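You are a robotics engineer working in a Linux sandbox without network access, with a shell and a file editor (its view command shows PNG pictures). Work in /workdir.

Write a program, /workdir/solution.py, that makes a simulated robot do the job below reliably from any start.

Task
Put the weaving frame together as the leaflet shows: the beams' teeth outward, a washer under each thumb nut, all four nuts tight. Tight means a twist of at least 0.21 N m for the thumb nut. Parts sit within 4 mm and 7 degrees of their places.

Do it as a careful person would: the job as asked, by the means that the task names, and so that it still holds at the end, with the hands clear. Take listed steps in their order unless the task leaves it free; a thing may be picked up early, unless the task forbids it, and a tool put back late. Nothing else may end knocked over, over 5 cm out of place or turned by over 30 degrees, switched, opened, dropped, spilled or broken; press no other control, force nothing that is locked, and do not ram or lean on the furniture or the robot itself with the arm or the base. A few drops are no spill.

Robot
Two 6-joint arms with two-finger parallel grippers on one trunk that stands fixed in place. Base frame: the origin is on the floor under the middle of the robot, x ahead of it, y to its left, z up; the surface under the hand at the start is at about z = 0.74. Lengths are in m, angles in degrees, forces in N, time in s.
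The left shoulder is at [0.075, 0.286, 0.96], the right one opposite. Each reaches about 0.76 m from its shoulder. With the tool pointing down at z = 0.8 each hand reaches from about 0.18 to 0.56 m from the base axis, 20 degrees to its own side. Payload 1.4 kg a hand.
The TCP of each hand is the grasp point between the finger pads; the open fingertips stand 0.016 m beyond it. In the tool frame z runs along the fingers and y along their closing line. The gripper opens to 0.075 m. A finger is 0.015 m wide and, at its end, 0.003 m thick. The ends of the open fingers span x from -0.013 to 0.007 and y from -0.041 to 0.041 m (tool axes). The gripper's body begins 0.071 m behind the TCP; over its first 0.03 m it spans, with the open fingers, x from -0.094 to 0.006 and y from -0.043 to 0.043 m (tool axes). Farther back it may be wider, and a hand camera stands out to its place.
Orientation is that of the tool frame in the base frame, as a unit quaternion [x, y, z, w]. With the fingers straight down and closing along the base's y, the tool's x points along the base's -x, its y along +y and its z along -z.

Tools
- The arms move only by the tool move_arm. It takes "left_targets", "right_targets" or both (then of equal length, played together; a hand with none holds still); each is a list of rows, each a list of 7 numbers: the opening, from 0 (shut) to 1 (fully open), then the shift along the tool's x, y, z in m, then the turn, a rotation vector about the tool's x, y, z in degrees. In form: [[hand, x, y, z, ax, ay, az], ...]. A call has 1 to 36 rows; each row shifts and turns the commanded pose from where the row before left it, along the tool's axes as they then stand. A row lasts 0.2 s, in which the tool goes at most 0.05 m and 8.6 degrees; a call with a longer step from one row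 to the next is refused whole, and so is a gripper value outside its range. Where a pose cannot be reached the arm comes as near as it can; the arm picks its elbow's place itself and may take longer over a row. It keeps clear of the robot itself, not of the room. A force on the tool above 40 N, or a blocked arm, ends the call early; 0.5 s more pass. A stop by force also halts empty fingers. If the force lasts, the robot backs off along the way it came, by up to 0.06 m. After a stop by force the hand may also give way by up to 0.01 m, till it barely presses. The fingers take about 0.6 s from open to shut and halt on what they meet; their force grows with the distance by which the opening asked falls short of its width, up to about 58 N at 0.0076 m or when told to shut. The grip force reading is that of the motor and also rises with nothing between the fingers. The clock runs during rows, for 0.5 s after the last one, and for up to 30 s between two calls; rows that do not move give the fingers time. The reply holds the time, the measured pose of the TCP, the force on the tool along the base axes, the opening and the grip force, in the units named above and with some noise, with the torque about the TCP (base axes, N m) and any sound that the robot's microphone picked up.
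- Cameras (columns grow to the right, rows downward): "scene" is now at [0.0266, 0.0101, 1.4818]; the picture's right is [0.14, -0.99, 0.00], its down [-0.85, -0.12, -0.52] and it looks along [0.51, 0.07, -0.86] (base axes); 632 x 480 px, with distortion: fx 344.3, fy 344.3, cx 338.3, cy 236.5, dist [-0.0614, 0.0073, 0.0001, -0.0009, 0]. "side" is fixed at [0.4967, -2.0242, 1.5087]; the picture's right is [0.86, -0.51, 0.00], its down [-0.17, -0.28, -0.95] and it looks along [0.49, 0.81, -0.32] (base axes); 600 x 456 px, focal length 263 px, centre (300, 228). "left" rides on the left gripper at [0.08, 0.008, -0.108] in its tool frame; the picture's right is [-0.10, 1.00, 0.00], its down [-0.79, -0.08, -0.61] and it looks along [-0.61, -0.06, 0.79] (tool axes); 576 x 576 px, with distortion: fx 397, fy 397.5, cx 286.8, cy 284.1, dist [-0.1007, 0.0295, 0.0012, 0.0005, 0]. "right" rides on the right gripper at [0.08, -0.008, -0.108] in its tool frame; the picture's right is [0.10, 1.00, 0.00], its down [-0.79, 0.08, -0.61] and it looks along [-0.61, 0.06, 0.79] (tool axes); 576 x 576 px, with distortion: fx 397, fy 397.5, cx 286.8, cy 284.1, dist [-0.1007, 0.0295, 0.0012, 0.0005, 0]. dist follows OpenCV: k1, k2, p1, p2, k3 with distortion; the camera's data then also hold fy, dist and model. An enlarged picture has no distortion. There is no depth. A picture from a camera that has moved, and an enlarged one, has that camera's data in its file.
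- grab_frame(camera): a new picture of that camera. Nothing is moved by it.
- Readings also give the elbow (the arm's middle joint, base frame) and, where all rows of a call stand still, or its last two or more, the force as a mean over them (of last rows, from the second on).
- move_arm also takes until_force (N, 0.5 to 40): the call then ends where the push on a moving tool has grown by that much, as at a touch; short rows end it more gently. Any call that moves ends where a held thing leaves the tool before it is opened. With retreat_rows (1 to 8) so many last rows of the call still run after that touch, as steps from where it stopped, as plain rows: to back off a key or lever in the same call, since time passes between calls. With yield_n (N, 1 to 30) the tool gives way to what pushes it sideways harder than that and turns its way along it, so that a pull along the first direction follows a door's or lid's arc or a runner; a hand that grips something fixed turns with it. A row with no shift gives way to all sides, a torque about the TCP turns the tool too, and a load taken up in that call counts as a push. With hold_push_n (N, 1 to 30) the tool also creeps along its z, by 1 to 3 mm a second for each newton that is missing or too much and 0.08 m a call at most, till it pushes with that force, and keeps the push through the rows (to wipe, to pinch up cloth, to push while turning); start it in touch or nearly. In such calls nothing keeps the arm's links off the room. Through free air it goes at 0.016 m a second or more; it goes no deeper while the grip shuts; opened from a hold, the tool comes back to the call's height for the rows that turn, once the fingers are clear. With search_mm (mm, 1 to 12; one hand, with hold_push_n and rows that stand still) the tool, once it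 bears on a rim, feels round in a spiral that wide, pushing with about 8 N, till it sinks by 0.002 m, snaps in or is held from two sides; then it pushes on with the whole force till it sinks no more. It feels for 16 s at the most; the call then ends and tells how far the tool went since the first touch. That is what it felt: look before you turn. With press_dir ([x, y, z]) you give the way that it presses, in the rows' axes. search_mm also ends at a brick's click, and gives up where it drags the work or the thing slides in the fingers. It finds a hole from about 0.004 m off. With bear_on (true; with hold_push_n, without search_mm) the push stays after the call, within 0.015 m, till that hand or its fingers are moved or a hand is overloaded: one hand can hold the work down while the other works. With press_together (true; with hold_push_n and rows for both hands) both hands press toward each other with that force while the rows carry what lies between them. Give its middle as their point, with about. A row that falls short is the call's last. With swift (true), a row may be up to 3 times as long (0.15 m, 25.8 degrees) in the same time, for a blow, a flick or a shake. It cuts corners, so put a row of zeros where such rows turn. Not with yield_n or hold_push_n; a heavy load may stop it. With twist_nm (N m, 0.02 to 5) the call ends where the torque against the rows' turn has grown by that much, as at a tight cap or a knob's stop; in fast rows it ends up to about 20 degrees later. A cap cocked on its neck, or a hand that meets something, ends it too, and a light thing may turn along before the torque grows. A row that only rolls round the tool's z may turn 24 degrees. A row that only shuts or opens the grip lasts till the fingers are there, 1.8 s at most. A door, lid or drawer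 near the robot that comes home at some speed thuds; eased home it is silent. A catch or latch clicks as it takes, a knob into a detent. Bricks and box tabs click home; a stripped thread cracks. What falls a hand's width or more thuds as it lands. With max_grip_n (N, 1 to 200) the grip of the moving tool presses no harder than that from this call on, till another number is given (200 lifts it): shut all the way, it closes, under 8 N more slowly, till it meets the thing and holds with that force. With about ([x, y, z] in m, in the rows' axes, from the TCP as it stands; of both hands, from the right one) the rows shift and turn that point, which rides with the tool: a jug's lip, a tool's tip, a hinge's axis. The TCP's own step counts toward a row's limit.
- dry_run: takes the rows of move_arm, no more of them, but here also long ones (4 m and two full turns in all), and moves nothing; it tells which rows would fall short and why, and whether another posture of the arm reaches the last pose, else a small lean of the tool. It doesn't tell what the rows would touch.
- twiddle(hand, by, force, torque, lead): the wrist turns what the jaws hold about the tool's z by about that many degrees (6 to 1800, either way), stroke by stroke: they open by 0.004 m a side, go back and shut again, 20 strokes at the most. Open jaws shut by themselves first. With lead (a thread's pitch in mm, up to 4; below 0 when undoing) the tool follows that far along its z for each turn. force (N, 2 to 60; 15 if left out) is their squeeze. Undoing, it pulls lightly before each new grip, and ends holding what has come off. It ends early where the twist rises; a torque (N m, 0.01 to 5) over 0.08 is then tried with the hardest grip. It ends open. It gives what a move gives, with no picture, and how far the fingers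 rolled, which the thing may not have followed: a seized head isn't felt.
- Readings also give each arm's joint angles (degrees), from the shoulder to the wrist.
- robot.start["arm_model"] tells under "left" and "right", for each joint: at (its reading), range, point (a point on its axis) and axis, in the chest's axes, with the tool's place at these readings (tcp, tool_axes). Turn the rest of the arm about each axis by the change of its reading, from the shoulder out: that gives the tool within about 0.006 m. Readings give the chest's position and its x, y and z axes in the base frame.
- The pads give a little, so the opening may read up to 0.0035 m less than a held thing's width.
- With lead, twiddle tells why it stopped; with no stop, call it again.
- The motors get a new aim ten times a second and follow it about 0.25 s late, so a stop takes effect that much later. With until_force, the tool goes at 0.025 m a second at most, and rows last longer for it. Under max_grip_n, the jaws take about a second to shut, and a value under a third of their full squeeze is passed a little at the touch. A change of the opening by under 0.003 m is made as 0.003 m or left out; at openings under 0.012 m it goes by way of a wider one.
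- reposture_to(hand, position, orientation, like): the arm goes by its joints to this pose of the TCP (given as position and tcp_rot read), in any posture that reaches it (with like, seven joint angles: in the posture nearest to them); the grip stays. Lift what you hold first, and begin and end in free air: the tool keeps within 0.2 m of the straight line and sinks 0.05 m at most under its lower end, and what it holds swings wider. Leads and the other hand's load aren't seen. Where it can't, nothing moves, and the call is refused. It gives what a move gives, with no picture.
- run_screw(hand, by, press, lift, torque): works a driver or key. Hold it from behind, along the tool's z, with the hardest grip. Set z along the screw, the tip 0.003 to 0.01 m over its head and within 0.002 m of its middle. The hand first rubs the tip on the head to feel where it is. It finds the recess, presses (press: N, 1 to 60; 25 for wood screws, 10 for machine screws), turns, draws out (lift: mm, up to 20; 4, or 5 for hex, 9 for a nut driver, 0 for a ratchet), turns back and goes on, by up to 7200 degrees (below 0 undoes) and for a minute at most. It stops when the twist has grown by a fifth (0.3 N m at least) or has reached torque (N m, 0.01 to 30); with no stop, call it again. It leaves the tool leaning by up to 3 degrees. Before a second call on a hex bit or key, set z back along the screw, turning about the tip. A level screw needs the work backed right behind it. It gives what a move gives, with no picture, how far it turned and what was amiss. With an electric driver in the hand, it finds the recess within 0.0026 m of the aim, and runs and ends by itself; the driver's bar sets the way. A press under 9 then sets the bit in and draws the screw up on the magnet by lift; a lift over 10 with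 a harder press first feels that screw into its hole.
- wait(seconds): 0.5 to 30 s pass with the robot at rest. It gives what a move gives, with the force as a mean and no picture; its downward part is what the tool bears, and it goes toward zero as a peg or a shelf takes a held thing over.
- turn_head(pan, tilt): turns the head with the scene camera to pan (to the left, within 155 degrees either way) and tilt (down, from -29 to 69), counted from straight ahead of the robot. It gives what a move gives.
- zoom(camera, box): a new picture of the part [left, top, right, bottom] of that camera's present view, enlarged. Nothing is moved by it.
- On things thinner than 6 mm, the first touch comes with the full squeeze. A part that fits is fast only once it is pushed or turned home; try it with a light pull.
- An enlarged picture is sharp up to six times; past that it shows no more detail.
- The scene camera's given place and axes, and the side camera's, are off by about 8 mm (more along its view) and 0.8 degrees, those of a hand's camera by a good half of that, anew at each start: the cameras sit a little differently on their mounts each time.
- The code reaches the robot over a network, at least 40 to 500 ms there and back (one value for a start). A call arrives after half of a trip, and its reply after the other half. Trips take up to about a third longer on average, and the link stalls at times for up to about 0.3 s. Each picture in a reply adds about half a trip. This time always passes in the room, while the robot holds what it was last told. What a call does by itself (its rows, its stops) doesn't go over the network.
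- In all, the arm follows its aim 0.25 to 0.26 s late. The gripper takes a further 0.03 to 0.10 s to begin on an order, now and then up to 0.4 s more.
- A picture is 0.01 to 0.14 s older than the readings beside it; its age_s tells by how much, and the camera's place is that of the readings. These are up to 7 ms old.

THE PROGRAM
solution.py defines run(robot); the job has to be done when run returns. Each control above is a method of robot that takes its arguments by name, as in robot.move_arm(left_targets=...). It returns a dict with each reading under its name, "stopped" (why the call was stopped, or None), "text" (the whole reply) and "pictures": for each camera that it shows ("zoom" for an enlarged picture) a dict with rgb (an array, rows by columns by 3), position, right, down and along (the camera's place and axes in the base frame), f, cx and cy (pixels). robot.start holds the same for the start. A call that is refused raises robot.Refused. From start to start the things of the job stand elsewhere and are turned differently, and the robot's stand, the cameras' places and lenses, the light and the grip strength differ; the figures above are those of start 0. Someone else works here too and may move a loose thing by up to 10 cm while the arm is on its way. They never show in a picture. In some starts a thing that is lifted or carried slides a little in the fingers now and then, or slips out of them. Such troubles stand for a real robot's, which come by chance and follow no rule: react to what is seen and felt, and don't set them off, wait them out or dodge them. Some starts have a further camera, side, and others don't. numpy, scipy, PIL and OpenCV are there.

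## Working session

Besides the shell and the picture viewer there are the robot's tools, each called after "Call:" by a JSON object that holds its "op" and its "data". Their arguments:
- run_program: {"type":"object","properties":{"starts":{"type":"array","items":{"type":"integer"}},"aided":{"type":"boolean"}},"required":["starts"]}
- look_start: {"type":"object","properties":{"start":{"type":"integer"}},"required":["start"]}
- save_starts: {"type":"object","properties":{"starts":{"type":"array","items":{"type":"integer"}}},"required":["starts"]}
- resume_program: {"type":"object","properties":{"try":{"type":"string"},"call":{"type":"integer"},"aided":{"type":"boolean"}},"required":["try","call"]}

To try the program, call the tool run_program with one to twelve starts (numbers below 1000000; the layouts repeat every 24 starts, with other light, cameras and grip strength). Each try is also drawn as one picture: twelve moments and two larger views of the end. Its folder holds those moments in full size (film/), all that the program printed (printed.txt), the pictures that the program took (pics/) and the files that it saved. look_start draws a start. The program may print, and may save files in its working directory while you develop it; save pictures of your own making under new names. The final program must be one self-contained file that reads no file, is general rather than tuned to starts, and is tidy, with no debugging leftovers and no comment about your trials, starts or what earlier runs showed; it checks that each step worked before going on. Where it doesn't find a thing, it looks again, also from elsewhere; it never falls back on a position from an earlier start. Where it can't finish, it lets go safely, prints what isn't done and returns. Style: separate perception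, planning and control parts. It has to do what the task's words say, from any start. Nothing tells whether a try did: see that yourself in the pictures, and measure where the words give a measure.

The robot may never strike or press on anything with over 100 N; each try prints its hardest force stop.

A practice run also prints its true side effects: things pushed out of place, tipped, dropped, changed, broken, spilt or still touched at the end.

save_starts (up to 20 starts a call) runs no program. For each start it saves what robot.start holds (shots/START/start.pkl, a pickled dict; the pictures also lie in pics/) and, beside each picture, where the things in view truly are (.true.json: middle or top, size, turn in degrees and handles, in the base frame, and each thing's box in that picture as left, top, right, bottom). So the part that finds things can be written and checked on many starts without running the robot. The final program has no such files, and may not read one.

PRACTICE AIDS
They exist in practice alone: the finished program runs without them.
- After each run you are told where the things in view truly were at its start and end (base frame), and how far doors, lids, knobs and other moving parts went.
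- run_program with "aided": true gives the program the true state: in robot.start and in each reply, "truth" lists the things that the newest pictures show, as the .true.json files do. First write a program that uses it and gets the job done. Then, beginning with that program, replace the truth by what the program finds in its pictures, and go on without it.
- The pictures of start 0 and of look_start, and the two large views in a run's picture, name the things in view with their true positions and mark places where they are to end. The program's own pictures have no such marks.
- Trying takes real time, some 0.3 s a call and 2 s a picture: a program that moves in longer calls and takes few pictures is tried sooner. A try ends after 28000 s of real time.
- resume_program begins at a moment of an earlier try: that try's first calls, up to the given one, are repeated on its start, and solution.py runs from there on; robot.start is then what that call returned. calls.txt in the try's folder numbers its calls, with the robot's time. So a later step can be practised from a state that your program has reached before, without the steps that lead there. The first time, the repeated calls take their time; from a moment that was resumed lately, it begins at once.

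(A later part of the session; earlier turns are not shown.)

```bash
cd /workdir && ls && wc -l src/*.py && ls dev
```

```text
dev
pics
runs
shots
solution.py
src
start0
    11 src/00_head.py
   192 src/10_geometry.py
   206 src/20_kit.py
   136 src/25_world.py
   315 src/30_vision.py
   197 src/32_finding.py
   251 src/34_tracking.py
   140 src/40_kinematics.py
   351 src/50_planning.py
    94 src/60_control.py
   230 src/65_handling.py
   134 src/67_screwing.py
    89 src/70_job.py
  2346 total
L
R
__pycache__
all7
ba.py
bp.py
build.sh
c1.py
cal11.pkl
cal2.pkl
cal5.pkl
cal9.pkl
calls.py
crop.py
debug.py
ed.py
f1.py
f2.py
fake.py
k0.py
lib.py
m1.pkl
m1.py
m2.pkl
m2.py
m3.py
m4.py
m5.py
m6.py
m7.py
m8.py
main1.py
marks
marks.py
meas.py
mos.py
plot.py
raw.py
relook.py
replay.py
rerun.py
resnap.py
resume.txt
s1.py
scenes
sheet.py
surveys.pkl
t1.py
t2.py
t3.py
t4.py
t5.py
t6.py
t7.py
why.py
x1.py
x2.py
x3.py
x4.py
x5.py
x6.py
x7.py
```

```bash
cd /workdir && cat src/00_head.py src/10_geometry.py src/20_kit.py src/25_world.py
```

```text
"""Puts the weaving frame together: beams, washers, thumb nuts, heddle blocks, heddle bar, comb."""
import contextlib
import functools
import itertools
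import math

import cv2
import numpy as np
from scipy.ndimage import minimum_filter
from scipy.spatial import ConvexHull
from scipy.spatial.transform import Rotation
# ======================================================================================
# Geometry
# ======================================================================================
MM = 0.001
EX, EY, EZ = np.eye(3)


def unit(v):
    v = np.asarray(v, float)
    return v / np.maximum(np.linalg.norm(v, axis=-1, keepdims=True), 1e-12)


def rot(vector):
    """Rotation matrix of a rotation vector (radians)."""
    return cv2.Rodrigues(np.asarray(vector, float))[0]


def rot_vector(R):
    return Rotation.from_matrix(R).as_rotvec()


def frame(position=(0, 0, 0), R=None):
    T = np.eye(4)
    T[:3, 3] = position
    if R is not None:
        T[:3, :3] = R
    return T


def turn(axis, degrees):
    return frame(R=rot(unit(axis) * math.radians(degrees)))


def inverse(T):
    return frame(-T[:3, :3].T @ T[:3, 3], T[:3, :3].T)


def apply(T, points):
    return np.asarray(points, float) @ T[:3, :3].T + T[:3, 3]


def shifted(T, shift):
    return frame(T[:3, 3] + shift, T[:3, :3])


def turned_about(T, point, vector):
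    """The pose T turned about a point by a rotation vector, both given in T's parent frame."""
    R = rot(vector)
    return frame(point + R @ (T[:3, 3] - point), R @ T[:3, :3])


def nudged(T, step):
    """The pose T after a step: shift, then turn about its own origin, in the parent's axes."""
    return frame(T[:3, 3] + step[:3], rot(step[3:]) @ T[:3, :3])


def step_between(A, B):
    """The step that takes pose A to pose B."""
    return np.r_[B[:3, 3] - A[:3, 3], rot_vector(B[:3, :3] @ A[:3, :3].T)]


def gap(A, B):
    """Distance (m) and angle (degrees) between two poses."""
    step = step_between(A, B)
    return np.linalg.norm(step[:3]), math.degrees(np.linalg.norm(step[3:]))


def between(A, B, share):
    return nudged(A, step_between(A, B) * share)


def angle_between(u, v):
    return math.degrees(math.acos(np.clip(unit(u) @ unit(v), -1, 1)))


def aligning(u, v):
    """Rotation vector of the shortest turn that takes direction u to direction v."""
    axis = np.cross(unit(u), unit(v))
    return unit(axis) * math.atan2(np.linalg.norm(axis), unit(u) @ unit(v))


def heading(v):
    return math.degrees(math.atan2(v[1], v[0]))


def wrapped(degrees, period=360.0):
    return (degrees + period / 2) % period - period / 2


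def skew(v):
    return np.array([[0, -v[2], v[1]], [v[2], 0, -v[0]], [-v[1], v[0], 0]])


def rectangle(x0, x1, y0, y1):
    return np.array([[x0, y0], [x1, y0], [x1, y1], [x0, y1]], float)


def polygon(radius, corners, centre=(0, 0), phase=0.0):
    a = (np.arange(corners) + phase) * 2 * math.pi / corners
    return np.c_[np.cos(a), np.sin(a)] * radius + centre


class Solid:
    """A convex body, as its corners and the planes (normal, offset) that bound it."""

    def __init__(self, corners):
        self.corners = np.asarray(corners, float)
        planes = ConvexHull(self.corners).equations
        self.planes = planes[np.unique(np.round(planes, 6), axis=0, return_index=True)[1]]
        self.centre = (self.corners.min(0) + self.corners.max(0)) / 2
        self.radius = np.linalg.norm(self.corners - self.centre, axis=1).max()

    def distance(self, points):
        """Lower bound of each point's distance from the solid; negative inside."""
        return (points @ self.planes[:, :3].T + self.planes[:, 3]).max(1)

    def blocks(self, points, eye, grow):
        """Which lines of sight from the points to the eye pass through the solid."""
        at_point = points @ self.planes[:, :3].T + self.planes[:, 3] - grow
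        at_eye = self.planes[:, :3] @ eye + self.planes[:, 3] - grow
        fall = at_point - at_eye
        cross = at_point / np.where(np.abs(fall) < 1e-12, 1e-12, fall)
        enter = np.where(fall >= 0, cross, 0).max(1)
        leave = np.where(fall < 0, cross, 1).min(1)
        return np.maximum(enter, 0) < np.minimum(leave, 1)


class Shape:
    """A rigid shape: edges to be matched in pictures, and convex solids that hide and collide.

    Its builders take millimetres. An edge has two ends, the normals of its two faces, a weight,
    and a kind: a CREASE shows with either face, a ROUND one only on the outline.
    """
    CREASE, ROUND = 0, 1

    def __init__(self):
        self.solids, self._edges, self._teeth = [], [], []

    def edge(self, a, b, first, second, kind=CREASE, weight=1.0):
        if weight > 0:
            self._edges.append(np.r_[np.asarray(a) * MM, np.asarray(b) * MM, first, second, kind, weight])

    def solid(self, corners):
        self.solids.append(Solid(np.asarray(corners, float) * MM))

    def prism(self, outline, z0, z1, axes=np.eye(3), kind=CREASE, weights=(1, 1, 1), solid=True, ends=CREASE):
        """An outline (anticlockwise) drawn out along z; weights are for its foot, side and top edges."""
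        low = np.c_[outline, np.full(len(outline), z0)] @ axes.T
        high = np.c_[outline, np.full(len(outline), z1)] @ axes.T
        up = axes[:, 2]
        sides = unit(np.cross(np.roll(low, -1, 0) - low, up))
        for i in range(len(outline)):
            j = (i + 1) % len(outline)
            self.edge(low[i], low[j], sides[i], -up, ends, weights[0])
            self.edge(low[i], high[i], sides[i], sides[i - 1], kind, weights[1])
            self.edge(high[i], high[j], sides[i], up, ends, weights[2])
        if solid:
            self.solid(np.r_[low, high])

    def box(self, x0, x1, y0, y1, z0, z1, weights=(1, 1, 1)):
        self.prism(rectangle(x0, x1, y0, y1), z0, z1, weights=weights)

    def cylinder(self, radius, z0, z1, centre=(0, 0), axes=np.eye(3), weights=(1, 1, 1), ends=CREASE):
        self.prism(polygon(radius, 36, centre), z0, z1, axes, self.ROUND, weights, False, ends)
        outline = polygon(radius, 12, centre)
        self.solid(np.r_[np.c_[outline, np.full(12, z0)], np.c_[outline, np.full(12, z1)]] @ axes.T)

    def teeth(self, middles, half_width, *extent, weights):
        """A row of boxes along x. One is easily taken for another, so they only count in a close fit."""
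        first = len(self._edges)
        for x in middles:
            self.box(x - half_width, x + half_width, *extent, weights)
        self._teeth += range(first, len(self._edges))

    def rim(self, outline, z, facing=1, weight=1.0):
        """The rim of a hole in a face that looks up or down."""
        points = np.c_[outline, np.full(len(outline), z)]
        for a, b in zip(points, np.roll(points, -1, 0)):
            self.edge(a, b, EZ * facing, EZ * facing, weight=weight)

    def finished(self):
        table = np.array(self._edges).reshape(-1, 14)
        self.a, self.b, self.first, self.second = (table[:, i:i + 3] for i in (0, 3, 6, 9))
        self.round, self.weight = table[:, 12] == self.ROUND, table[:, 13]
        self.distinct = ~np.isin(np.arange(len(table)), self._teeth)
        self.corners = np.concatenate([s.corners for s in self.solids])
        self.centre = (self.corners.min(0) + self.corners.max(0)) / 2
        self.radius = np.linalg.norm(self.corners - self.centre, axis=1).max()
        return self

    def distance(self, points):
        return np.min([s.distance(points) for s in self.solids], axis=0)
# ======================================================================================
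# The kit and the gripper: shapes, places in the finished frame, and ways to hold each part
# ======================================================================================
ALONG_X = np.array([[0, 0, 1.0], [1, 0, 0], [0, 1, 0]])   # an outline in (y, z), drawn out along x
DOWN = np.diag([-1.0, 1.0, -1.0])                         # fingers down, camera toward the robot
BOARD_HALF = np.array([0.1545, 0.4191])
BOARD_THICKNESS = 0.009
FINGER_END = np.array([[6.5, -16], [6, 16], [-4, 16], [-36, -16]])   # its inner face, tool x and z, mm


def at(x=0.0, y=0.0, z=0.0, yaw=0.0):
    """A pose from millimetres and degrees."""
    return frame(np.array([x, y, z]) * MM) @ turn(EZ, yaw)


def board_shape():
    s = Shape()
    s.box(-154.5, 154.5, -419.1, 419.1, -9, 0, (0.3, 0.3, 1))
    s.box(88, 132, -395, -175, 0, 16, (0.3, 1, 1))
    for y in (-200, -270):
        s.rim(rectangle(103.4, 116.6, y - 6.6, y + 6.6), 16)
    s.box(31, 39, -382, -182.5, 0, 7.8, (0.3, 1, 1))
    for side in (-1, 1):
        s.box(side * 45 - 5, side * 45 + 5, 180, 297, 0, 10, (0.3, 1, 1))
        for y in (205, 275):
            s.box(side * 90 - 4, side * 90 + 4, y - 4, y + 4, 0, 10, (0, 0, 0))
        s.box(side * 78 - 4, side * 78 + 4, 334.5, 365.5, 0, 11, (0.3, 0.5, 0.5))
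        for y in (336.7, 355.6):
            s.box(side * 78 - 4, side * 78 + 4, y, y + 7.7, 11, 19, (0, 0.5, 0.5))
    return s


def base_shape():
    s = Shape()
    half = [[-88, -130], [-62, -130], [-62, 24], [62, 24], [62, -130], [88, -130]]
    rest = [[88, 130], [62, 130], [62, 56], [-62, 56], [-62, 130], [-88, 130]]
    s.prism(np.array(half + rest, float), 0, 20, weights=(0.3, 1, 1), solid=False)
    s.box(-88, 88, 24, 56, 0, 20, (0, 0, 0))
    s.rim(rectangle(-15.6, 15.6, 35.5, 44.5), 20)
    for x in (-75, 75):
        s.box(x - 13, x + 13, -130, 130, 0, 20, (0, 0, 0))
        s.rim(rectangle(x - 6.45, x + 6.45, -36.45, -23.55), 20)
        for y in (-110, 110):
            s.cylinder(3, 20, 53, (x, y), weights=(0, 1, 0.3))
    return s


def beam_shape():
    s = Shape()
    s.box(-97.8, 97.8, -12.9, 12.9, 0, 16, (0.5, 1, 1))
    for x in (-75, 75):
        s.rim(polygon(3.65, 24, (x, 0)), 16, weight=2)
    s.teeth(range(-56, 57, 8), 1.9, -22.8, -12, 8.4, 16, weights=(0.3, 0.3, 0.5))
    return s


def washer_shape():
    s = Shape()
    s.cylinder(11, 0, 4, weights=(0.7, 1, 1))
    s.rim(polygon(3.6, 24), 4)
    return s


def nut_shape():
    s = Shape()
    s.prism(polygon(15, 12), 5, 14, weights=(0.7, 0.3, 1))
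    s.cylinder(8, 0, 5, weights=(0.5, 0.3, 0))
    s.rim(polygon(3.2, 24), 14, weight=2)
    return s


def block_shape():
    s = Shape()
    outline = [[-15, 12], [15, 12], [15, 46], [5.75, 46], [5.75, 32], [-5.75, 32], [-5.75, 46], [-15, 46]]
    s.prism(np.array(outline, float), -10, 10, ALONG_X, solid=False)
    s.box(-10, 10, -15, 15, 12, 32, (0, 0, 0))
    s.box(-10, 10, -15, -5.75, 12, 46, (0, 0, 0))
    s.box(-10, 10, 5.75, 15, 12, 46, (0, 0, 0))
    s.box(-5.9, 5.9, -5.9, 5.9, 0, 13, (0.3, 1, 0))
    return s


def bar_shape():
    s = Shape()
    s.cylinder(10.7, -63, 63, axes=ALONG_X, weights=(1, 0.6, 1), ends=s.ROUND)   # its painted rings look like creases
    s.cylinder(5, -94, 94, axes=ALONG_X, weights=(2, 0.6, 2))
    return s


def comb_shape():
    s = Shape()
    s.box(-15, 15, -3.7, 3.7, 0, 42, (0.3, 1, 0))
    s.box(-25.5, 25.5, -3.7, 3.7, 41, 51)
    s.teeth(range(-16, 17, 8), 1.65, -2.8, 2.8, 50, 74, weights=(0, 0.5, 0.5))
    for x in (-24, 24):
        s.box(x - 1.65, x + 1.65, -2.8, 2.8, 50, 74, (0, 0.5, 0.5))
    return s


@functools.lru_cache(maxsize=None)
def gripper_shape(opening_mm):
    """The hand in the tool frame: the ends of both fingers first, then the rest."""
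    s = Shape()
    inner = opening_mm / 2
    sections = [(16, -4, 6, 2.6), (-16, -36, 6.5, 6.5), (-60, -88, 7, 20)]   # z, x from, x to, thickness
    for pair in (sections[:2], sections[1:]):
        for side in (-1, 1):
            s.solid([[x, side * (inner + y), z] for z, *xs, thick in pair for x in xs for y in (0, thick)])
    reach = max(inner + 22, 50)
    s.box(-95, 9, -reach, reach, -110, -60, (0, 0, 0))
    s.cylinder(40, -205, -110, (-44, 0), weights=(0, 0, 0))
    return s.finished()


def pinch(point, width, tilts, closing=EY, pad=None, bite=None):
    """Grasps (tool pose in the part's frame, width) about a point of the part, tilted about the closing line.

    The point comes to a given spot of the pads, or to their middle at `bite` above their lowest corner.
    """
    grasps = []
    for tilt in tilts:
        lean = turn(EY, -tilt)
        spot = pad
        if bite is not None:
            outline = apply(lean, np.insert(FINGER_END, 1, 0, axis=1))[:, [0, 2]]
            level = outline[:, 1].max() - bite
            cuts = [a + (b - a) * (level - a[1]) / (b[1] - a[1]) for a, b in zip(outline, np.roll(outline, -1, 0))
                    if (a[1] > level) != (b[1] > level)]
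            spot = apply(inverse(lean), np.insert(np.mean(cuts, 0), 1, 0))[[0, 2]]
        axes = frame(np.array(point) * MM, np.c_[np.cross(closing, -EZ), closing, -EZ])
        grasps.append((axes @ lean @ at(-spot[0], 0, -spot[1]), width * MM))
    return grasps


class Kind:
    """What all parts of one sort have in common.

    Colours are ranges of log(red/green), log(blue/green) and log(green), with the board's colour as white:
    its own colour first, then what it looks like with a sheen.
    """

    def __init__(self, name, shape, colours=(), spins=(np.eye(4),), rests=(np.eye(4),), grasps=(), holders=(),
                 places=(), entries=(0,), thread=0, axis=None, keys=((0, 0, 0),), contrast=0.6):
        self.name, self.shape = name, shape.finished()
        self.colours = np.array(colours, float).reshape(-1, 3, 2)
        self.contrast = contrast       # the share of its edges that a picture usually shows
        self.spins = np.array(spins)   # turns that leave it looking the same
        self.axis = axis               # of a round part
        self.rests = rests             # how it can lie on a flat top at z = 0
        self.holders = holders         # where the board has a seat for it, in the board's frame
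        self.places = places           # where it belongs, in the base's frame
        self.entries = np.array(entries) * MM   # how far above its place it meets a stud, a step or a socket
        self.thread = thread * MM               # how far it has to be screwed down
        self.keys = np.array(keys) * MM   # its points that have to meet the studs or sockets
        self.grasps = np.array([pose for pose, _ in grasps])
        self.widths = np.array([width for _, width in grasps])

    def nearest(self, pose, like):
        """Of the poses that look the same as `pose`, the one nearest to `like`."""
        if self.axis is not None:
            axis, other = pose[:3, :3] @ self.axis, like[:3, :3] @ self.axis
            if self.axis @ EZ == 0 and axis @ other < 0:
                axis = -axis
            return frame(pose[:3, 3], rot(aligning(other, axis)) @ like[:3, :3])
        poses = pose @ self.spins
        return poses[np.einsum("nij,ij->n", poses[:, :3, :3], like[:3, :3]).argmax()]


def about(axis, step):
    return [turn(axis, angle) for angle in range(0, 360, step)]


LEANS = (-20, -10, 0, 10, 20, 28, 35, 42, 48)
ALL_ROUND = [lean + quarter * 90 for quarter in range(-2, 2) for lean in (0, 12, 24, 35, 45, 55, 66, 78)]
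STUDS = [(75, 110), (75, -110), (-75, 110), (-75, -110)]
BOARD = Kind("board", board_shape())
BASE = Kind("base", base_shape(), [0.04, 0.22, -0.32, -0.05, -1.2, 0.1], holders=[at(10)], contrast=0.82)
BEAM = Kind("beam", beam_shape(), [0.24, 0.65, -0.6, -0.04, -1.9, 0],
            holders=[at(0, 205, 10), at(0, 275, 10)], places=[at(0, -110, 20), at(0, 110, 20, 180)],
            contrast=0.85, entries=(34, 16), keys=[(75, 0, 0), (-75, 0, 0)],
            grasps=[g for side in (1, -1) for g in pinch((0, -5, 10), 35.7, LEANS, EY * side, bite=8)])
WASHER = Kind("washer", washer_shape(), [-0.2, 0.05, 0.1, 0.36, -2.2, -0.5] + [-0.4, 0.3, -0.1, 0.6, -4, -1.6],
              about(EZ, 15), axis=EZ,
              holders=[at(35, y, 7.8) for y in (-200, -255, -310, -365)], places=[at(x, y, 36) for x, y in STUDS],
              contrast=0.82, entries=(18,), grasps=pinch((0, 0, 3), 22, LEANS[1:-2], bite=2.3))
NUT = Kind("nut", nut_shape(),
           [-0.2, 0.35, -1.6, -0.34, -1.6, 0.6] + [-0.3, 0, -0.5, -0.14, 0, 0.6] + [-0.3, -0.06, 0.16, 0.4, 0, 0.6],
           about(EZ, 30), axis=EZ,
           places=[at(x, y, 40) for x, y in STUDS], entries=(14,), thread=6,
           grasps=[(turn(EZ, 15) @ pose, width) for pose, width in pinch((0, 0, 9.5), 29, LEANS, bite=6.5)])
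BLOCK = Kind("block", block_shape(),
             [-2, -0.48, 0, 0.4, -2, 0.3] + [-0.6, -0.28, 0.18, 0.35, -0.25, 0.3], about(EZ, 180),
             rests=[at(), at(z=10) @ turn(EY, 90), at(z=15) @ turn(EX, 90), at(z=46) @ turn(EX, 180)],
             holders=[at(110, -200, 4), at(110, -270, 4)], places=[at(75, -30, 8), at(-75, -30, 8)], entries=(12,),
             grasps=pinch((0, 0, 28), 30, ALL_ROUND, pad=(1, 10)) + pinch((0, 0, 26), 20, ALL_ROUND, EX, pad=(1, 10)))
BAR = Kind("bar", bar_shape(), [0.13, 0.5, -0.3, 0.1, -2.3, -0.45],
           [a @ b for a in about(EX, 15) for b in about(EZ, 180)], axis=EX, rests=[at(z=11)],
           holders=[at(0, 350, 16)], places=[at(0, -30, 45)], entries=(14,), keys=[(75, 0, 0), (-75, 0, 0)],
           grasps=pinch((0, 0, 0), 22, LEANS, bite=7))
COMB = Kind("comb", comb_shape(), [0.5, 2, -0.1, 0.4, -2.6, -0.3], about(EZ, 180),
            rests=[at(), at(z=3.7) @ turn(EX, 90)], holders=[at(110, -360, 3)], places=[at(0, 40, 7)],
            entries=(13,), keys=[(15, 0, 0), (-15, 0, 0)],
            grasps=pinch((0, 0, 46), 7.4, LEANS, pad=(0, 8)) + [
                g for pad in ((1, 10), (4, 14.2), (-2.5, 14.2))
                for g in pinch((0, 0, 46), 51, ALL_ROUND[5:-4], EX, pad=pad)])
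STEPS = (BEAM, WASHER, NUT, BLOCK, BAR, COMB)   # in the leaflet's order
# ======================================================================================
# What is known of the bench: bodies and the height of everything
# ======================================================================================
BOARD_TOP = 0.749
BENCH_TOP = BOARD_TOP - BOARD_THICKNESS


def spread_of(shift_mm, turn_degrees):
    """The covariance of a pose from standard deviations, one for all axes or one for each."""
    return np.diag(np.r_[np.broadcast_to(shift_mm, 3) * MM, np.radians(np.broadcast_to(turn_degrees, 3))] ** 2)


def lying_spread(shift_mm, yaw_degrees):
    """The covariance of a pose that is known to lie flat at a known height."""
    return spread_of((shift_mm, shift_mm, 0.05), (0.03, 0.03, yaw_degrees))


class Body:
    """One real thing. It lies loose, or a carrier (an arm, the base) has it at a pose in its own frame."""

    def __init__(self, kind, pose, level=True):
        self.kind, self.carrier, self.local, self.level = kind, None, pose, level
        self.spread = lying_spread(1, 1.5) if level else spread_of(1.5, 4)
        self.place = None   # which of its kind's places it fills
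        self.tight = False

    @property
    def pose(self):
        return self.local if self.carrier is None else self.carrier.pose @ self.local

    @property
    def middle(self):
        return apply(self.pose, self.kind.shape.centre)

    def put(self, pose, carrier=None):
        self.carrier, self.local = carrier, pose if carrier is None else inverse(carrier.pose) @ pose

    def set_loose(self):
        self.put(self.pose)
        self.place, self.tight = None, False


class Terrain:
    """A map of the heights over the bench."""
    CELL = 1.5 * MM
    CORNER, SIZE = np.array([-0.05, -0.95]), (800, 1300)

    def __init__(self, heights=None):
        self.heights = np.full(self.SIZE, BENCH_TOP, np.float32) if heights is None else heights

    @classmethod
    def columns(cls, shape, T):
        """For each solid of a shape: the cells that it covers, and its lowest and highest points there."""
        for solid in shape.solids:
            corners = (apply(T, solid.corners)[:, :2] - cls.CORNER) / cls.CELL
            low, high = np.maximum(corners.min(0), 0), np.minimum(corners.max(0) + 1, cls.SIZE)
            cells = np.mgrid[int(low[0]):max(int(high[0]), 0), int(low[1]):max(int(high[1]), 0)].reshape(2, -1).T
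            normals = solid.planes[:, :3] @ T[:3, :3].T
            rise = np.where(np.abs(normals[:, 2]) < 1e-6, 1e-6, normals[:, 2])
            z = (normals @ T[:3, 3] - solid.planes[:, 3] - (cells * cls.CELL + cls.CORNER) @ normals[:, :2].T) / rise
            bottom, top = z[:, rise < 0].max(1), z[:, rise > 0].min(1)
            yield cells[bottom < top], bottom[bottom < top], top[bottom < top]

    @classmethod
    def underside(cls, shape, T):
        return np.concatenate([np.c_[cells * cls.CELL + cls.CORNER, bottom] for cells, bottom, _ in cls.columns(shape, T)])

    def with_bodies(self, bodies):
        heights = self.heights.copy()
        for body in bodies:
            for cells, _, top in self.columns(body.kind.shape, body.pose):
                heights[tuple(cells.T)] = np.maximum(heights[tuple(cells.T)], top)
        return Terrain(heights)

    def grown(self, margin):
        """The map with everything wider by a margin, or narrower if that is negative."""
        size = 2 * int(round(abs(margin) / self.CELL)) + 1
        kernel = cv2.getStructuringElement(cv2.MORPH_ELLIPSE, (size, size))
        return Terrain((cv2.dilate if margin > 0 else cv2.erode)(self.heights, kernel))

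    def height(self, points):
        cells = np.round((points[..., :2] - self.CORNER) / self.CELL).astype(int)
        return self.heights[np.clip(cells[..., 0], 0, self.SIZE[0] - 1), np.clip(cells[..., 1], 0, self.SIZE[1] - 1)]

    def clearance(self, points):
        """How far the lowest of some points (..., n, 3) stays above the map."""
        return (points[..., 2] - self.height(points)).min(-1)


class Scene:
    """The board, the base and the parts as last seen, and what else stands on the bench."""

    def __init__(self):
        self.board = self.base = None
        self.parts = []
        self.surroundings = Terrain()

    def loose(self, kind=None):
        return [p for p in self.parts if p.carrier is None and kind in (None, p.kind)]

    def seated(self, kind=None):
        return [p for p in self.parts if p.place is not None and kind in (None, p.kind)]

    def vacant(self, kind):
        return [i for i in range(len(kind.places)) if all(p.place != i for p in self.seated(kind))]

    def place_pose(self, kind, place):
        return self.base.pose @ kind.places[place]

    def missing(self, kind):
        return len(kind.places) - sum(part.kind is kind for part in self.parts)

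    def seat(self, part):
        """Counts a part as seated if it is seen to sit in a vacant place; returns whether it does."""
        kind = part.kind
        for place in self.vacant(kind):
            sideways, heights, angle = offset_from(kind, part.pose, self.place_pose(kind, place))
            if sideways < 2.5 * MM and -2.5 * MM < heights.min() and heights.max() < kind.thread + 2.5 * MM and angle < 5:
                seen = inverse(self.base.pose) @ kind.nearest(part.pose, self.place_pose(kind, place))
                height = kind.places[place][2, 3] + np.clip(heights.max(), 0, kind.thread)
                flats = inverse(self.base.pose) @ part.pose if kind is NUT else seen
                part.carrier, part.local = self.base, at(*seen[:2, 3] / MM, height / MM, heading(flats[:3, 0]))
                part.place, part.level = place, False
                return True
        return False

    def terrain(self, without=()):
        bodies = [self.board, self.base] + self.loose() + self.seated()
        return self.surroundings.with_bodies([b for b in bodies if b is not None and b not in without])


def offset_from(kind, pose, goal):
    """How far a part is from a goal: its key points' largest distance sideways, their heights, its angle."""
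    goal = kind.nearest(goal, pose)
    apart = apply(pose, kind.keys) - apply(goal, kind.keys)
    return np.linalg.norm(apart[:, :2], axis=1).max(), apart[:, 2], gap(pose, goal)[1]
```

```bash
cd /workdir && cat src/30_vision.py
```

```text
# ======================================================================================
# Perception: pictures, and fitting the edges of shapes to them
# ======================================================================================
class Picture:
    """A picture with its lens. Camera axes: x to the right, y down, z along the view."""

    def __init__(self, data):
        self.rgb = np.asarray(data["rgb"], np.uint8)
        self.smooth = cv2.GaussianBlur(self.rgb.astype(np.float32), (0, 0), 0.7)
        self.height, self.width = self.rgb.shape[:2]
        self.focal = np.array([data["f"], data.get("fy") or data["f"]], float)
        self.centre = np.array([data["cx"], data["cy"]], float)
        self.dist = np.zeros(5) if data.get("dist") is None else np.array(data["dist"], float)
        self.white = np.array([220.0, 195, 150])
        axes = np.c_[data["right"], data["down"], data["along"]]
        self.read_pose = frame(data["position"], Rotation.from_matrix(axes).as_matrix())

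    def project(self, points):
        """Pixels of points given in camera axes."""
        x, y = np.clip(points[:, :2] / np.maximum(points[:, 2:], 1e-3), -1.8, 1.8).T
        k1, k2, p1, p2, k3 = self.dist
        r2 = x * x + y * y
        radial = 1 + r2 * (k1 + r2 * (k2 + r2 * k3))
        bent = np.c_[x * radial + 2 * p1 * x * y + p2 * (r2 + 2 * x * x),
                     y * radial + p1 * (r2 + 2 * y * y) + 2 * p2 * x * y]
        return bent * self.focal + self.centre

    def rays(self, pixels):
        """Lines of sight of pixels, in camera axes, with z = 1."""
        pixels = np.atleast_2d(pixels).astype(float)
        rays = np.c_[(pixels - self.centre) / self.focal, np.ones(len(pixels))]
        for _ in range(8):
            rays[:, :2] += (pixels - self.project(rays)) / self.focal
        return rays

    def holds(self, pixels, border=3):
        return ((pixels >= border) & (pixels <= [self.width - 1 - border, self.height - 1 - border])).all(1)

    def may_show(self, shape, T):
        """Whether any of a shape, at pose T in camera axes, can be in the picture."""
        centre = apply(T, shape.centre)
        half = np.maximum(self.centre, [self.width, self.height] - self.centre) / self.focal * 1.2
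        return bool(np.all(np.abs(centre[:2]) - half * centre[2] < shape.radius * np.hypot(1, half)))

    def colours(self, pixels):
        """Colours at an array of pixels (..., 2)."""
        grid = pixels.reshape(len(pixels), -1, 2).astype(np.float32)
        found = cv2.remap(self.smooth, grid, None, cv2.INTER_LINEAR, borderMode=cv2.BORDER_REPLICATE)
        return found.reshape(pixels.shape[:-1] + (3,))

    def meets(self, camera, pixels, height):
        """Where the lines of sight of pixels meet a level plane."""
        rays = self.rays(pixels) @ camera[:3, :3].T
        return camera[:3, 3] + rays * ((height - camera[2, 3]) / np.minimum(rays[:, 2:], -0.05))

    def likeness(self, colours, palette):
        """How well colours (..., 3) suit a part's palette, from 0 to 1; `white` is the board's colour here."""
        red, green, blue = np.moveaxis(np.log((colours + 3) / (self.white + 3), dtype=np.float32), -1, 0)
        best = 0
        for ranges in palette:
            inside = [np.minimum(value - low, high - value) / blur
                      for value, (low, high), blur in zip((red - green, blue - green, green), ranges, (0.05, 0.05, 0.15))]
            best = np.maximum(best, np.clip(np.min(inside, 0) + 0.7, 0, 1))
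        return best

    def shows(self, camera, points):
        """Colours at points of the room (..., 3); black outside the picture."""
        seen = apply(inverse(camera), points.reshape(-1, 3))
        pixels = self.project(seen)
        inside = (self.holds(pixels, 0) & (seen[:, 2] > 0)).reshape(points.shape[:-1] + (1,))
        return self.colours(pixels.reshape(points.shape[:-1] + (2,))) * inside


def mosaic(tiles):
    """Joins enlarged pictures of one view into one picture."""
    focal = float(np.median([tile["f"] for tile in tiles]))
    spans = [(np.array([[0, 0], tile["rgb"].shape[1::-1]]) - [tile["cx"], tile["cy"]]) * focal / tile["f"]
             for tile in tiles]
    low = np.min([span[0] for span in spans], 0)
    size = tuple(int(n) for n in np.max([span[1] for span in spans], 0) - low)
    total, weight = np.zeros(size[::-1] + (3,), np.float32), np.zeros(size[::-1], np.float32)
    for tile, span in zip(tiles, spans):
        warp = np.c_[np.eye(2) * focal / tile["f"], span[0] - low]
        inward = cv2.distanceTransform(np.pad(np.ones(tile["rgb"].shape[:2], np.uint8)[2:-2, 2:-2], 2), cv2.DIST_C, 3)
        share = cv2.warpAffine(inward, warp, size)
        total += cv2.warpAffine(tile["rgb"], warp, size, flags=cv2.INTER_CUBIC) * share[..., None]
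        weight += share
    rgb = total / np.maximum(weight, 1e-6)[..., None]
    return Picture(dict(tiles[0], rgb=rgb.round(), f=focal, cx=-low[0], cy=-low[1]))


def hidden(points, scenery):
    """Which points (camera axes) the scenery hides: a list of (shape, pose in camera axes, growth)."""
    lost = np.zeros(len(points), bool)
    rays, ranges = unit(points), np.linalg.norm(points, axis=1)

    def passing(index, centre, radius):
        along = np.clip(rays[index] @ centre, 0, ranges[index])
        return index[np.linalg.norm(rays[index] * along[:, None] - centre, axis=1) < radius]

    for shape, T, grow in scenery:
        near = passing(np.flatnonzero(~lost), apply(T, shape.centre), shape.radius + 2 * abs(grow))
        if len(near):
            back = inverse(T)
            for solid in shape.solids:
                index = passing(near, apply(T, solid.centre), solid.radius + 2 * abs(grow))
                if len(index):
                    lost[index] |= solid.blocks(apply(back, points[index]), back[:3, 3], grow)
    return lost


class Trace:
    """Points on the visible edges of a shape in one picture, and the picture's edges near them."""
    CHOICES = 3
    MODEL_ERROR = 0.17 * MM

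    def __init__(self, picture, shape, T, scenery, spacing=5.0):
        """T is the shape's pose in camera axes."""
        self.picture = picture
        eye = inverse(T)[:3, 3]
        sight = unit(eye - (shape.a + shape.b) / 2)
        first, second = (sight * shape.first).sum(1), (sight * shape.second).sum(1)
        outline = (first > 0) != (second > 0)
        shown = np.flatnonzero(outline | ~shape.round & (np.maximum(first, second) > 0.05))
        a, b = apply(T, shape.a[shown]), apply(T, shape.b[shown])
        length = np.linalg.norm(picture.project(a) - picture.project(b), axis=1)
        length[np.maximum(a[:, 2], b[:, 2]) < 0.02] = 0
        marks = np.r_[0, np.cumsum(np.minimum(length, 4000))]
        stations = np.arange(spacing / 2, marks[-1], spacing)
        which = np.searchsorted(marks, stations) - 1
        edge = shown[which]
        share = (stations - marks[which]) / (marks[which + 1] - marks[which])
        run = shape.b[edge] - shape.a[edge]
        local = shape.a[edge] + run * share[:, None]
        seen = apply(T, local)
        keep = np.flatnonzero(picture.holds(picture.project(seen)) & (seen[:, 2] > 0.02))
        keep = keep[~hidden(seen[keep], scenery)]
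        self.edge, self.share, self.local = edge[keep], share[keep], local[keep]
        self.weight, self.outline, self.distinct = shape.weight[self.edge], outline[self.edge], shape.distinct[self.edge]
        self.pixels = picture.project(seen[keep])
        along = unit(picture.project(apply(T, self.local + unit(run[keep]) * 1e-4)) - self.pixels)
        self.normals = np.c_[along[:, 1], -along[:, 0]]
        outward = (shape.first + shape.second)[self.edge]
        out = picture.project(apply(T, self.local + outward * 1e-4)) - self.pixels
        self.normals *= np.where((out * self.normals).sum(1) < 0, -1, 1)[:, None]

    def __len__(self):
        return len(self.local)

    def beside(self, distance):
        """Pixels at a distance outside the shape's outline, or inside if that is negative."""
        return (self.pixels + self.normals * distance)[self.outline]

    def search(self, reach):
        """Finds the strongest edges within reach (pixels) to either side of each point."""
        reach = int(math.ceil(reach))
        offsets = np.arange(-reach - 2, reach + 3)
        line = self.pixels[:, None] + self.normals[:, None] * offsets[:, None]
        along = self.normals[:, None, ::-1] * [1.5, -1.5]
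        strips = [self.picture.colours(line + along * k) for k in (-1, 0, 1)]
        profile = sum(strips) / 3
        slope = np.linalg.norm(profile[:, 2:] - profile[:, :-2], axis=2) / 2
        askew = np.linalg.norm(strips[2] - strips[0], axis=2)[:, 2:-2] / 3
        before, here, after = slope[:, :-2], slope[:, 1:-1], slope[:, 2:]
        peak = (here >= before) & (here > after) & (here > 3) & (askew < 0.6 * here) & self.picture.holds(
            line[:, 2:-2].reshape(-1, 2), 2).reshape(here.shape)
        place = offsets[2:-2] + 0.5 * (before - after) / np.minimum(before - 2 * here + after, -1e-6)
        strength = np.where(peak, here, 0)
        best = np.argsort(-strength, axis=1)[:, :self.CHOICES]
        self.strength = np.take_along_axis(strength, best, 1)
        self.places = np.take_along_axis(place, best, 1) + (self.pixels * self.normals).sum(1)[:, None]

    def equations(self, T, tolerance):
        """Misfits (pixels) at pose T, their weights, and their slopes for shifts in camera axes."""
        seen = apply(T, self.local)
        misfits = (self.picture.project(seen) * self.normals).sum(1)[:, None] - self.places
        allowed = np.hypot(tolerance, self.MODEL_ERROR * self.picture.focal[0] / seen[:, 2:])
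        trust = self.strength / (self.strength + 8) / (1 + (misfits / allowed) ** 2) ** 2
        pick = trust.argmax(1)[:, None]
        misfit, trust = np.take_along_axis(misfits, pick, 1)[:, 0], np.take_along_axis(trust, pick, 1)[:, 0]
        scale = self.normals * self.picture.focal / seen[:, 2:]
        slope = np.c_[scale, -(scale * seen[:, :2]).sum(1) / seen[:, 2]]
        return misfit, trust * self.weight * (self.distinct | (tolerance < 1)), slope, seen


class Relief:
    """How strongly a picture shows edges of each direction, blurred so that a rough outline finds them."""
    DIRECTIONS = 8

    def __init__(self, picture, step):
        """Step is the size of its cells, in pixels."""
        self.step = step
        size = (picture.width // step, picture.height // step)
        self.small = cv2.resize(picture.smooth[:size[1] * step, :size[0] * step], size, interpolation=cv2.INTER_AREA)
        dx, dy = cv2.Sobel(self.small, -1, 1, 0) / 8, cv2.Sobel(self.small, -1, 0, 1) / 8
        angles = np.arange(self.DIRECTIONS) * math.pi / self.DIRECTIONS
        across = np.array([np.linalg.norm(dx * math.cos(a) + dy * math.sin(a), axis=2) for a in angles])
        edges = np.maximum(across - np.roll(across, self.DIRECTIONS // 2, 0), 0)
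        self.maps = np.array([cv2.GaussianBlur(e / (e + 10), (0, 0), 0.8) for e in edges])

    def sums(self, maps, layers, pixels, weights, shifts):
        """The weighted mean of the maps over some points, for each shift (in cells) of those."""
        cells = np.round((pixels + 0.5) / self.step - 0.5).astype(np.int32)
        x = np.clip(cells[:, :1] + shifts[:, 0], 0, maps.shape[2] - 1)
        y = np.clip(cells[:, 1:] + shifts[:, 1], 0, maps.shape[1] - 1)
        return weights @ maps[layers[:, None], y, x] / max(weights.sum(), 1e-9)

    def match(self, traces, shifts):
        pixels, normals, weights = (np.concatenate([getattr(t, name) for t in traces])
                                    for name in ("pixels", "normals", "weight"))
        layers = np.round(np.arctan2(normals[:, 1], normals[:, 0]) * self.DIRECTIONS / math.pi).astype(int)
        return self.sums(self.maps, layers % self.DIRECTIONS, pixels, weights.astype(np.float32), shifts)


def shifts_within(span, step=1):
    line = np.arange(-(int(span) // step) * step, int(span) + 1, step, dtype=np.int32)
    return np.stack(np.meshgrid(line, line), -1).reshape(-1, 2)


def rounds(doubt):
    """The (reach, tolerance) in pixels of each round of a fit that may start off by so many pixels."""
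    reach = min(max(doubt, 6.0), 36.0)
    return [(r, r / 2.4) for r in reach / 2.0 ** np.arange(4) if r > 4.4] + [(3, 0.9)]


class Unknown:
    """A pose to be fitted, with what is known of it before, and the shapes that move with it."""

    def __init__(self, pose, spread=None, pieces=()):
        self.prior, self.pose, self.spread, self.pieces = pose, pose, spread, list(pieces)
        self.stiffness = np.eye(6) * 1e12 if spread is None else np.linalg.inv(spread)
        self.count = self.support = 0.0   # of its edge points: how many are in view, how well they match
        self.presence = 0.0               # the like for its outline, which shows in any light: about 1 if it is there
        self.rim = np.zeros((0, 2))       # pixels just inside its outline


class Fit:
    """Fits the pose of a camera's carrier, and of the things that it sees, to the edges in a picture."""
    WORTH = 0.25   # of one edge point, per square pixel: neighbours err alike
    BLUR = 0.6     # pixels by which a whole outline may seem swollen or shrunk

    def __init__(self, picture, viewer, mount, things, screens=(), spacing=5.0):
        """Screens are shapes that only hide: (shape, pose in camera axes, growth)."""
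        self.picture, self.viewer, self.mount, self.spacing = picture, viewer, mount, spacing
        self.things, self.screens = list(things), list(screens)

    def traces(self, spacing=None):
        back = inverse(self.viewer.pose @ self.mount)
        pieces = [(i, shape, local, back @ thing.pose @ local)
                  for i, thing in enumerate(self.things) for shape, local in thing.pieces]
        scenery = self.screens + [(shape, T, -0.1 * MM) for _, shape, _, T in pieces]
        found = [(i, local, Trace(self.picture, shape, T, scenery, spacing or self.spacing))
                 for i, shape, local, T in pieces if self.picture.may_show(shape, T)]
        return [item for item in found if len(item[2])]

    def run(self, schedule):
        unknowns = [self.viewer] + self.things
        for reach, tolerance in schedule:
            traces = self.traces()
            for _, _, trace in traces:
                trace.search(reach)
            for _ in range(5):
                H, g = self.normal_equations(traces, tolerance)
                for unknown, step in zip(unknowns, np.linalg.solve(H, -g).reshape(-1, 6)):
                    unknown.pose = nudged(unknown.pose, step)
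        spread = np.linalg.inv(H)
        for i, unknown in enumerate(unknowns):
            unknown.spread = spread[6 * i:6 * i + 6, 6 * i:6 * i + 6]
        for i, thing in enumerate(self.things):
            thing.rim = np.concatenate([np.zeros((0, 2))] + [trace.beside(-2.5) for j, _, trace in traces if j == i])
        self.viewer.count = sum(thing.count for thing in self.things)
        self.viewer.support = sum(thing.count * thing.support for thing in self.things) / max(self.viewer.count, 1e-9)
        return self

    def normal_equations(self, traces, tolerance):
        unknowns = [self.viewer] + self.things
        H, g = np.zeros((6 * len(unknowns),) * 2), np.zeros(6 * len(unknowns))
        for i, unknown in enumerate(unknowns):
            H[6 * i:6 * i + 6, 6 * i:6 * i + 6] = unknown.stiffness
            g[6 * i:6 * i + 6] = unknown.stiffness @ step_between(unknown.prior, unknown.pose)
        camera = self.viewer.pose @ self.mount
        counts, matched = np.zeros((2, len(self.things), 2))
        for i, local, trace in traces:
            pose = self.things[i].pose
            misfit, weight, slope, seen = trace.equations(inverse(camera) @ pose @ local, tolerance)
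            slope, points = slope @ camera[:3, :3].T, apply(camera, seen)
            J = np.c_[-slope, np.cross(slope, points - self.viewer.pose[:3, 3]),
                      slope, np.cross(points - pose[:3, 3], slope)]
            index = np.r_[0:6, 6 * i + 6:6 * i + 12]
            worth = self.WORTH * weight
            swelling = worth * trace.outline / math.sqrt(worth @ trace.outline + self.BLUR ** -2)
            H[np.ix_(index, index)] += J.T @ (J * worth[:, None]) - np.outer(swelling @ J, swelling @ J)
            g[index] += J.T @ (misfit * worth) - (swelling @ J) * (swelling @ misfit)
            emphasis = np.c_[np.ones(len(trace)), np.where(trace.outline, 1, 0.25) * trace.distinct]
            counts[i] += trace.weight @ emphasis
            matched[i] += weight @ emphasis
        for thing, count, match in zip(self.things, counts, matched):
            thing.count, thing.support = count[0], match[0] / max(count[0], 1e-9)
            thing.presence = match[1] / max(count[1], 8) / 0.65
        return H, g

    def sweep(self, span):
        """Likely poses of the viewer when the picture may be off by up to span pixels, best first."""
        relief, shifts = Relief(self.picture, 4), shifts_within(span / 4)
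        start, found = self.viewer.pose, []
        for roll, advance in itertools.product((-6, -4, -2, 0, 2, 4, 6), (-14, 0, 14)):
            camera = start @ self.mount @ at(z=advance, yaw=roll)
            self.viewer.pose = camera @ inverse(self.mount)
            traces = [trace for _, _, trace in self.traces(12)]
            if traces:
                scores = relief.match(traces, shifts)
                x, y = shifts[scores.argmax()] * relief.step / self.picture.focal
                found.append((scores.max(), camera @ frame(R=rot([y, -x, 0])) @ inverse(self.mount)))
        self.viewer.pose = start
        return [pose for _, pose in sorted(found, key=lambda item: -item[0])]
```

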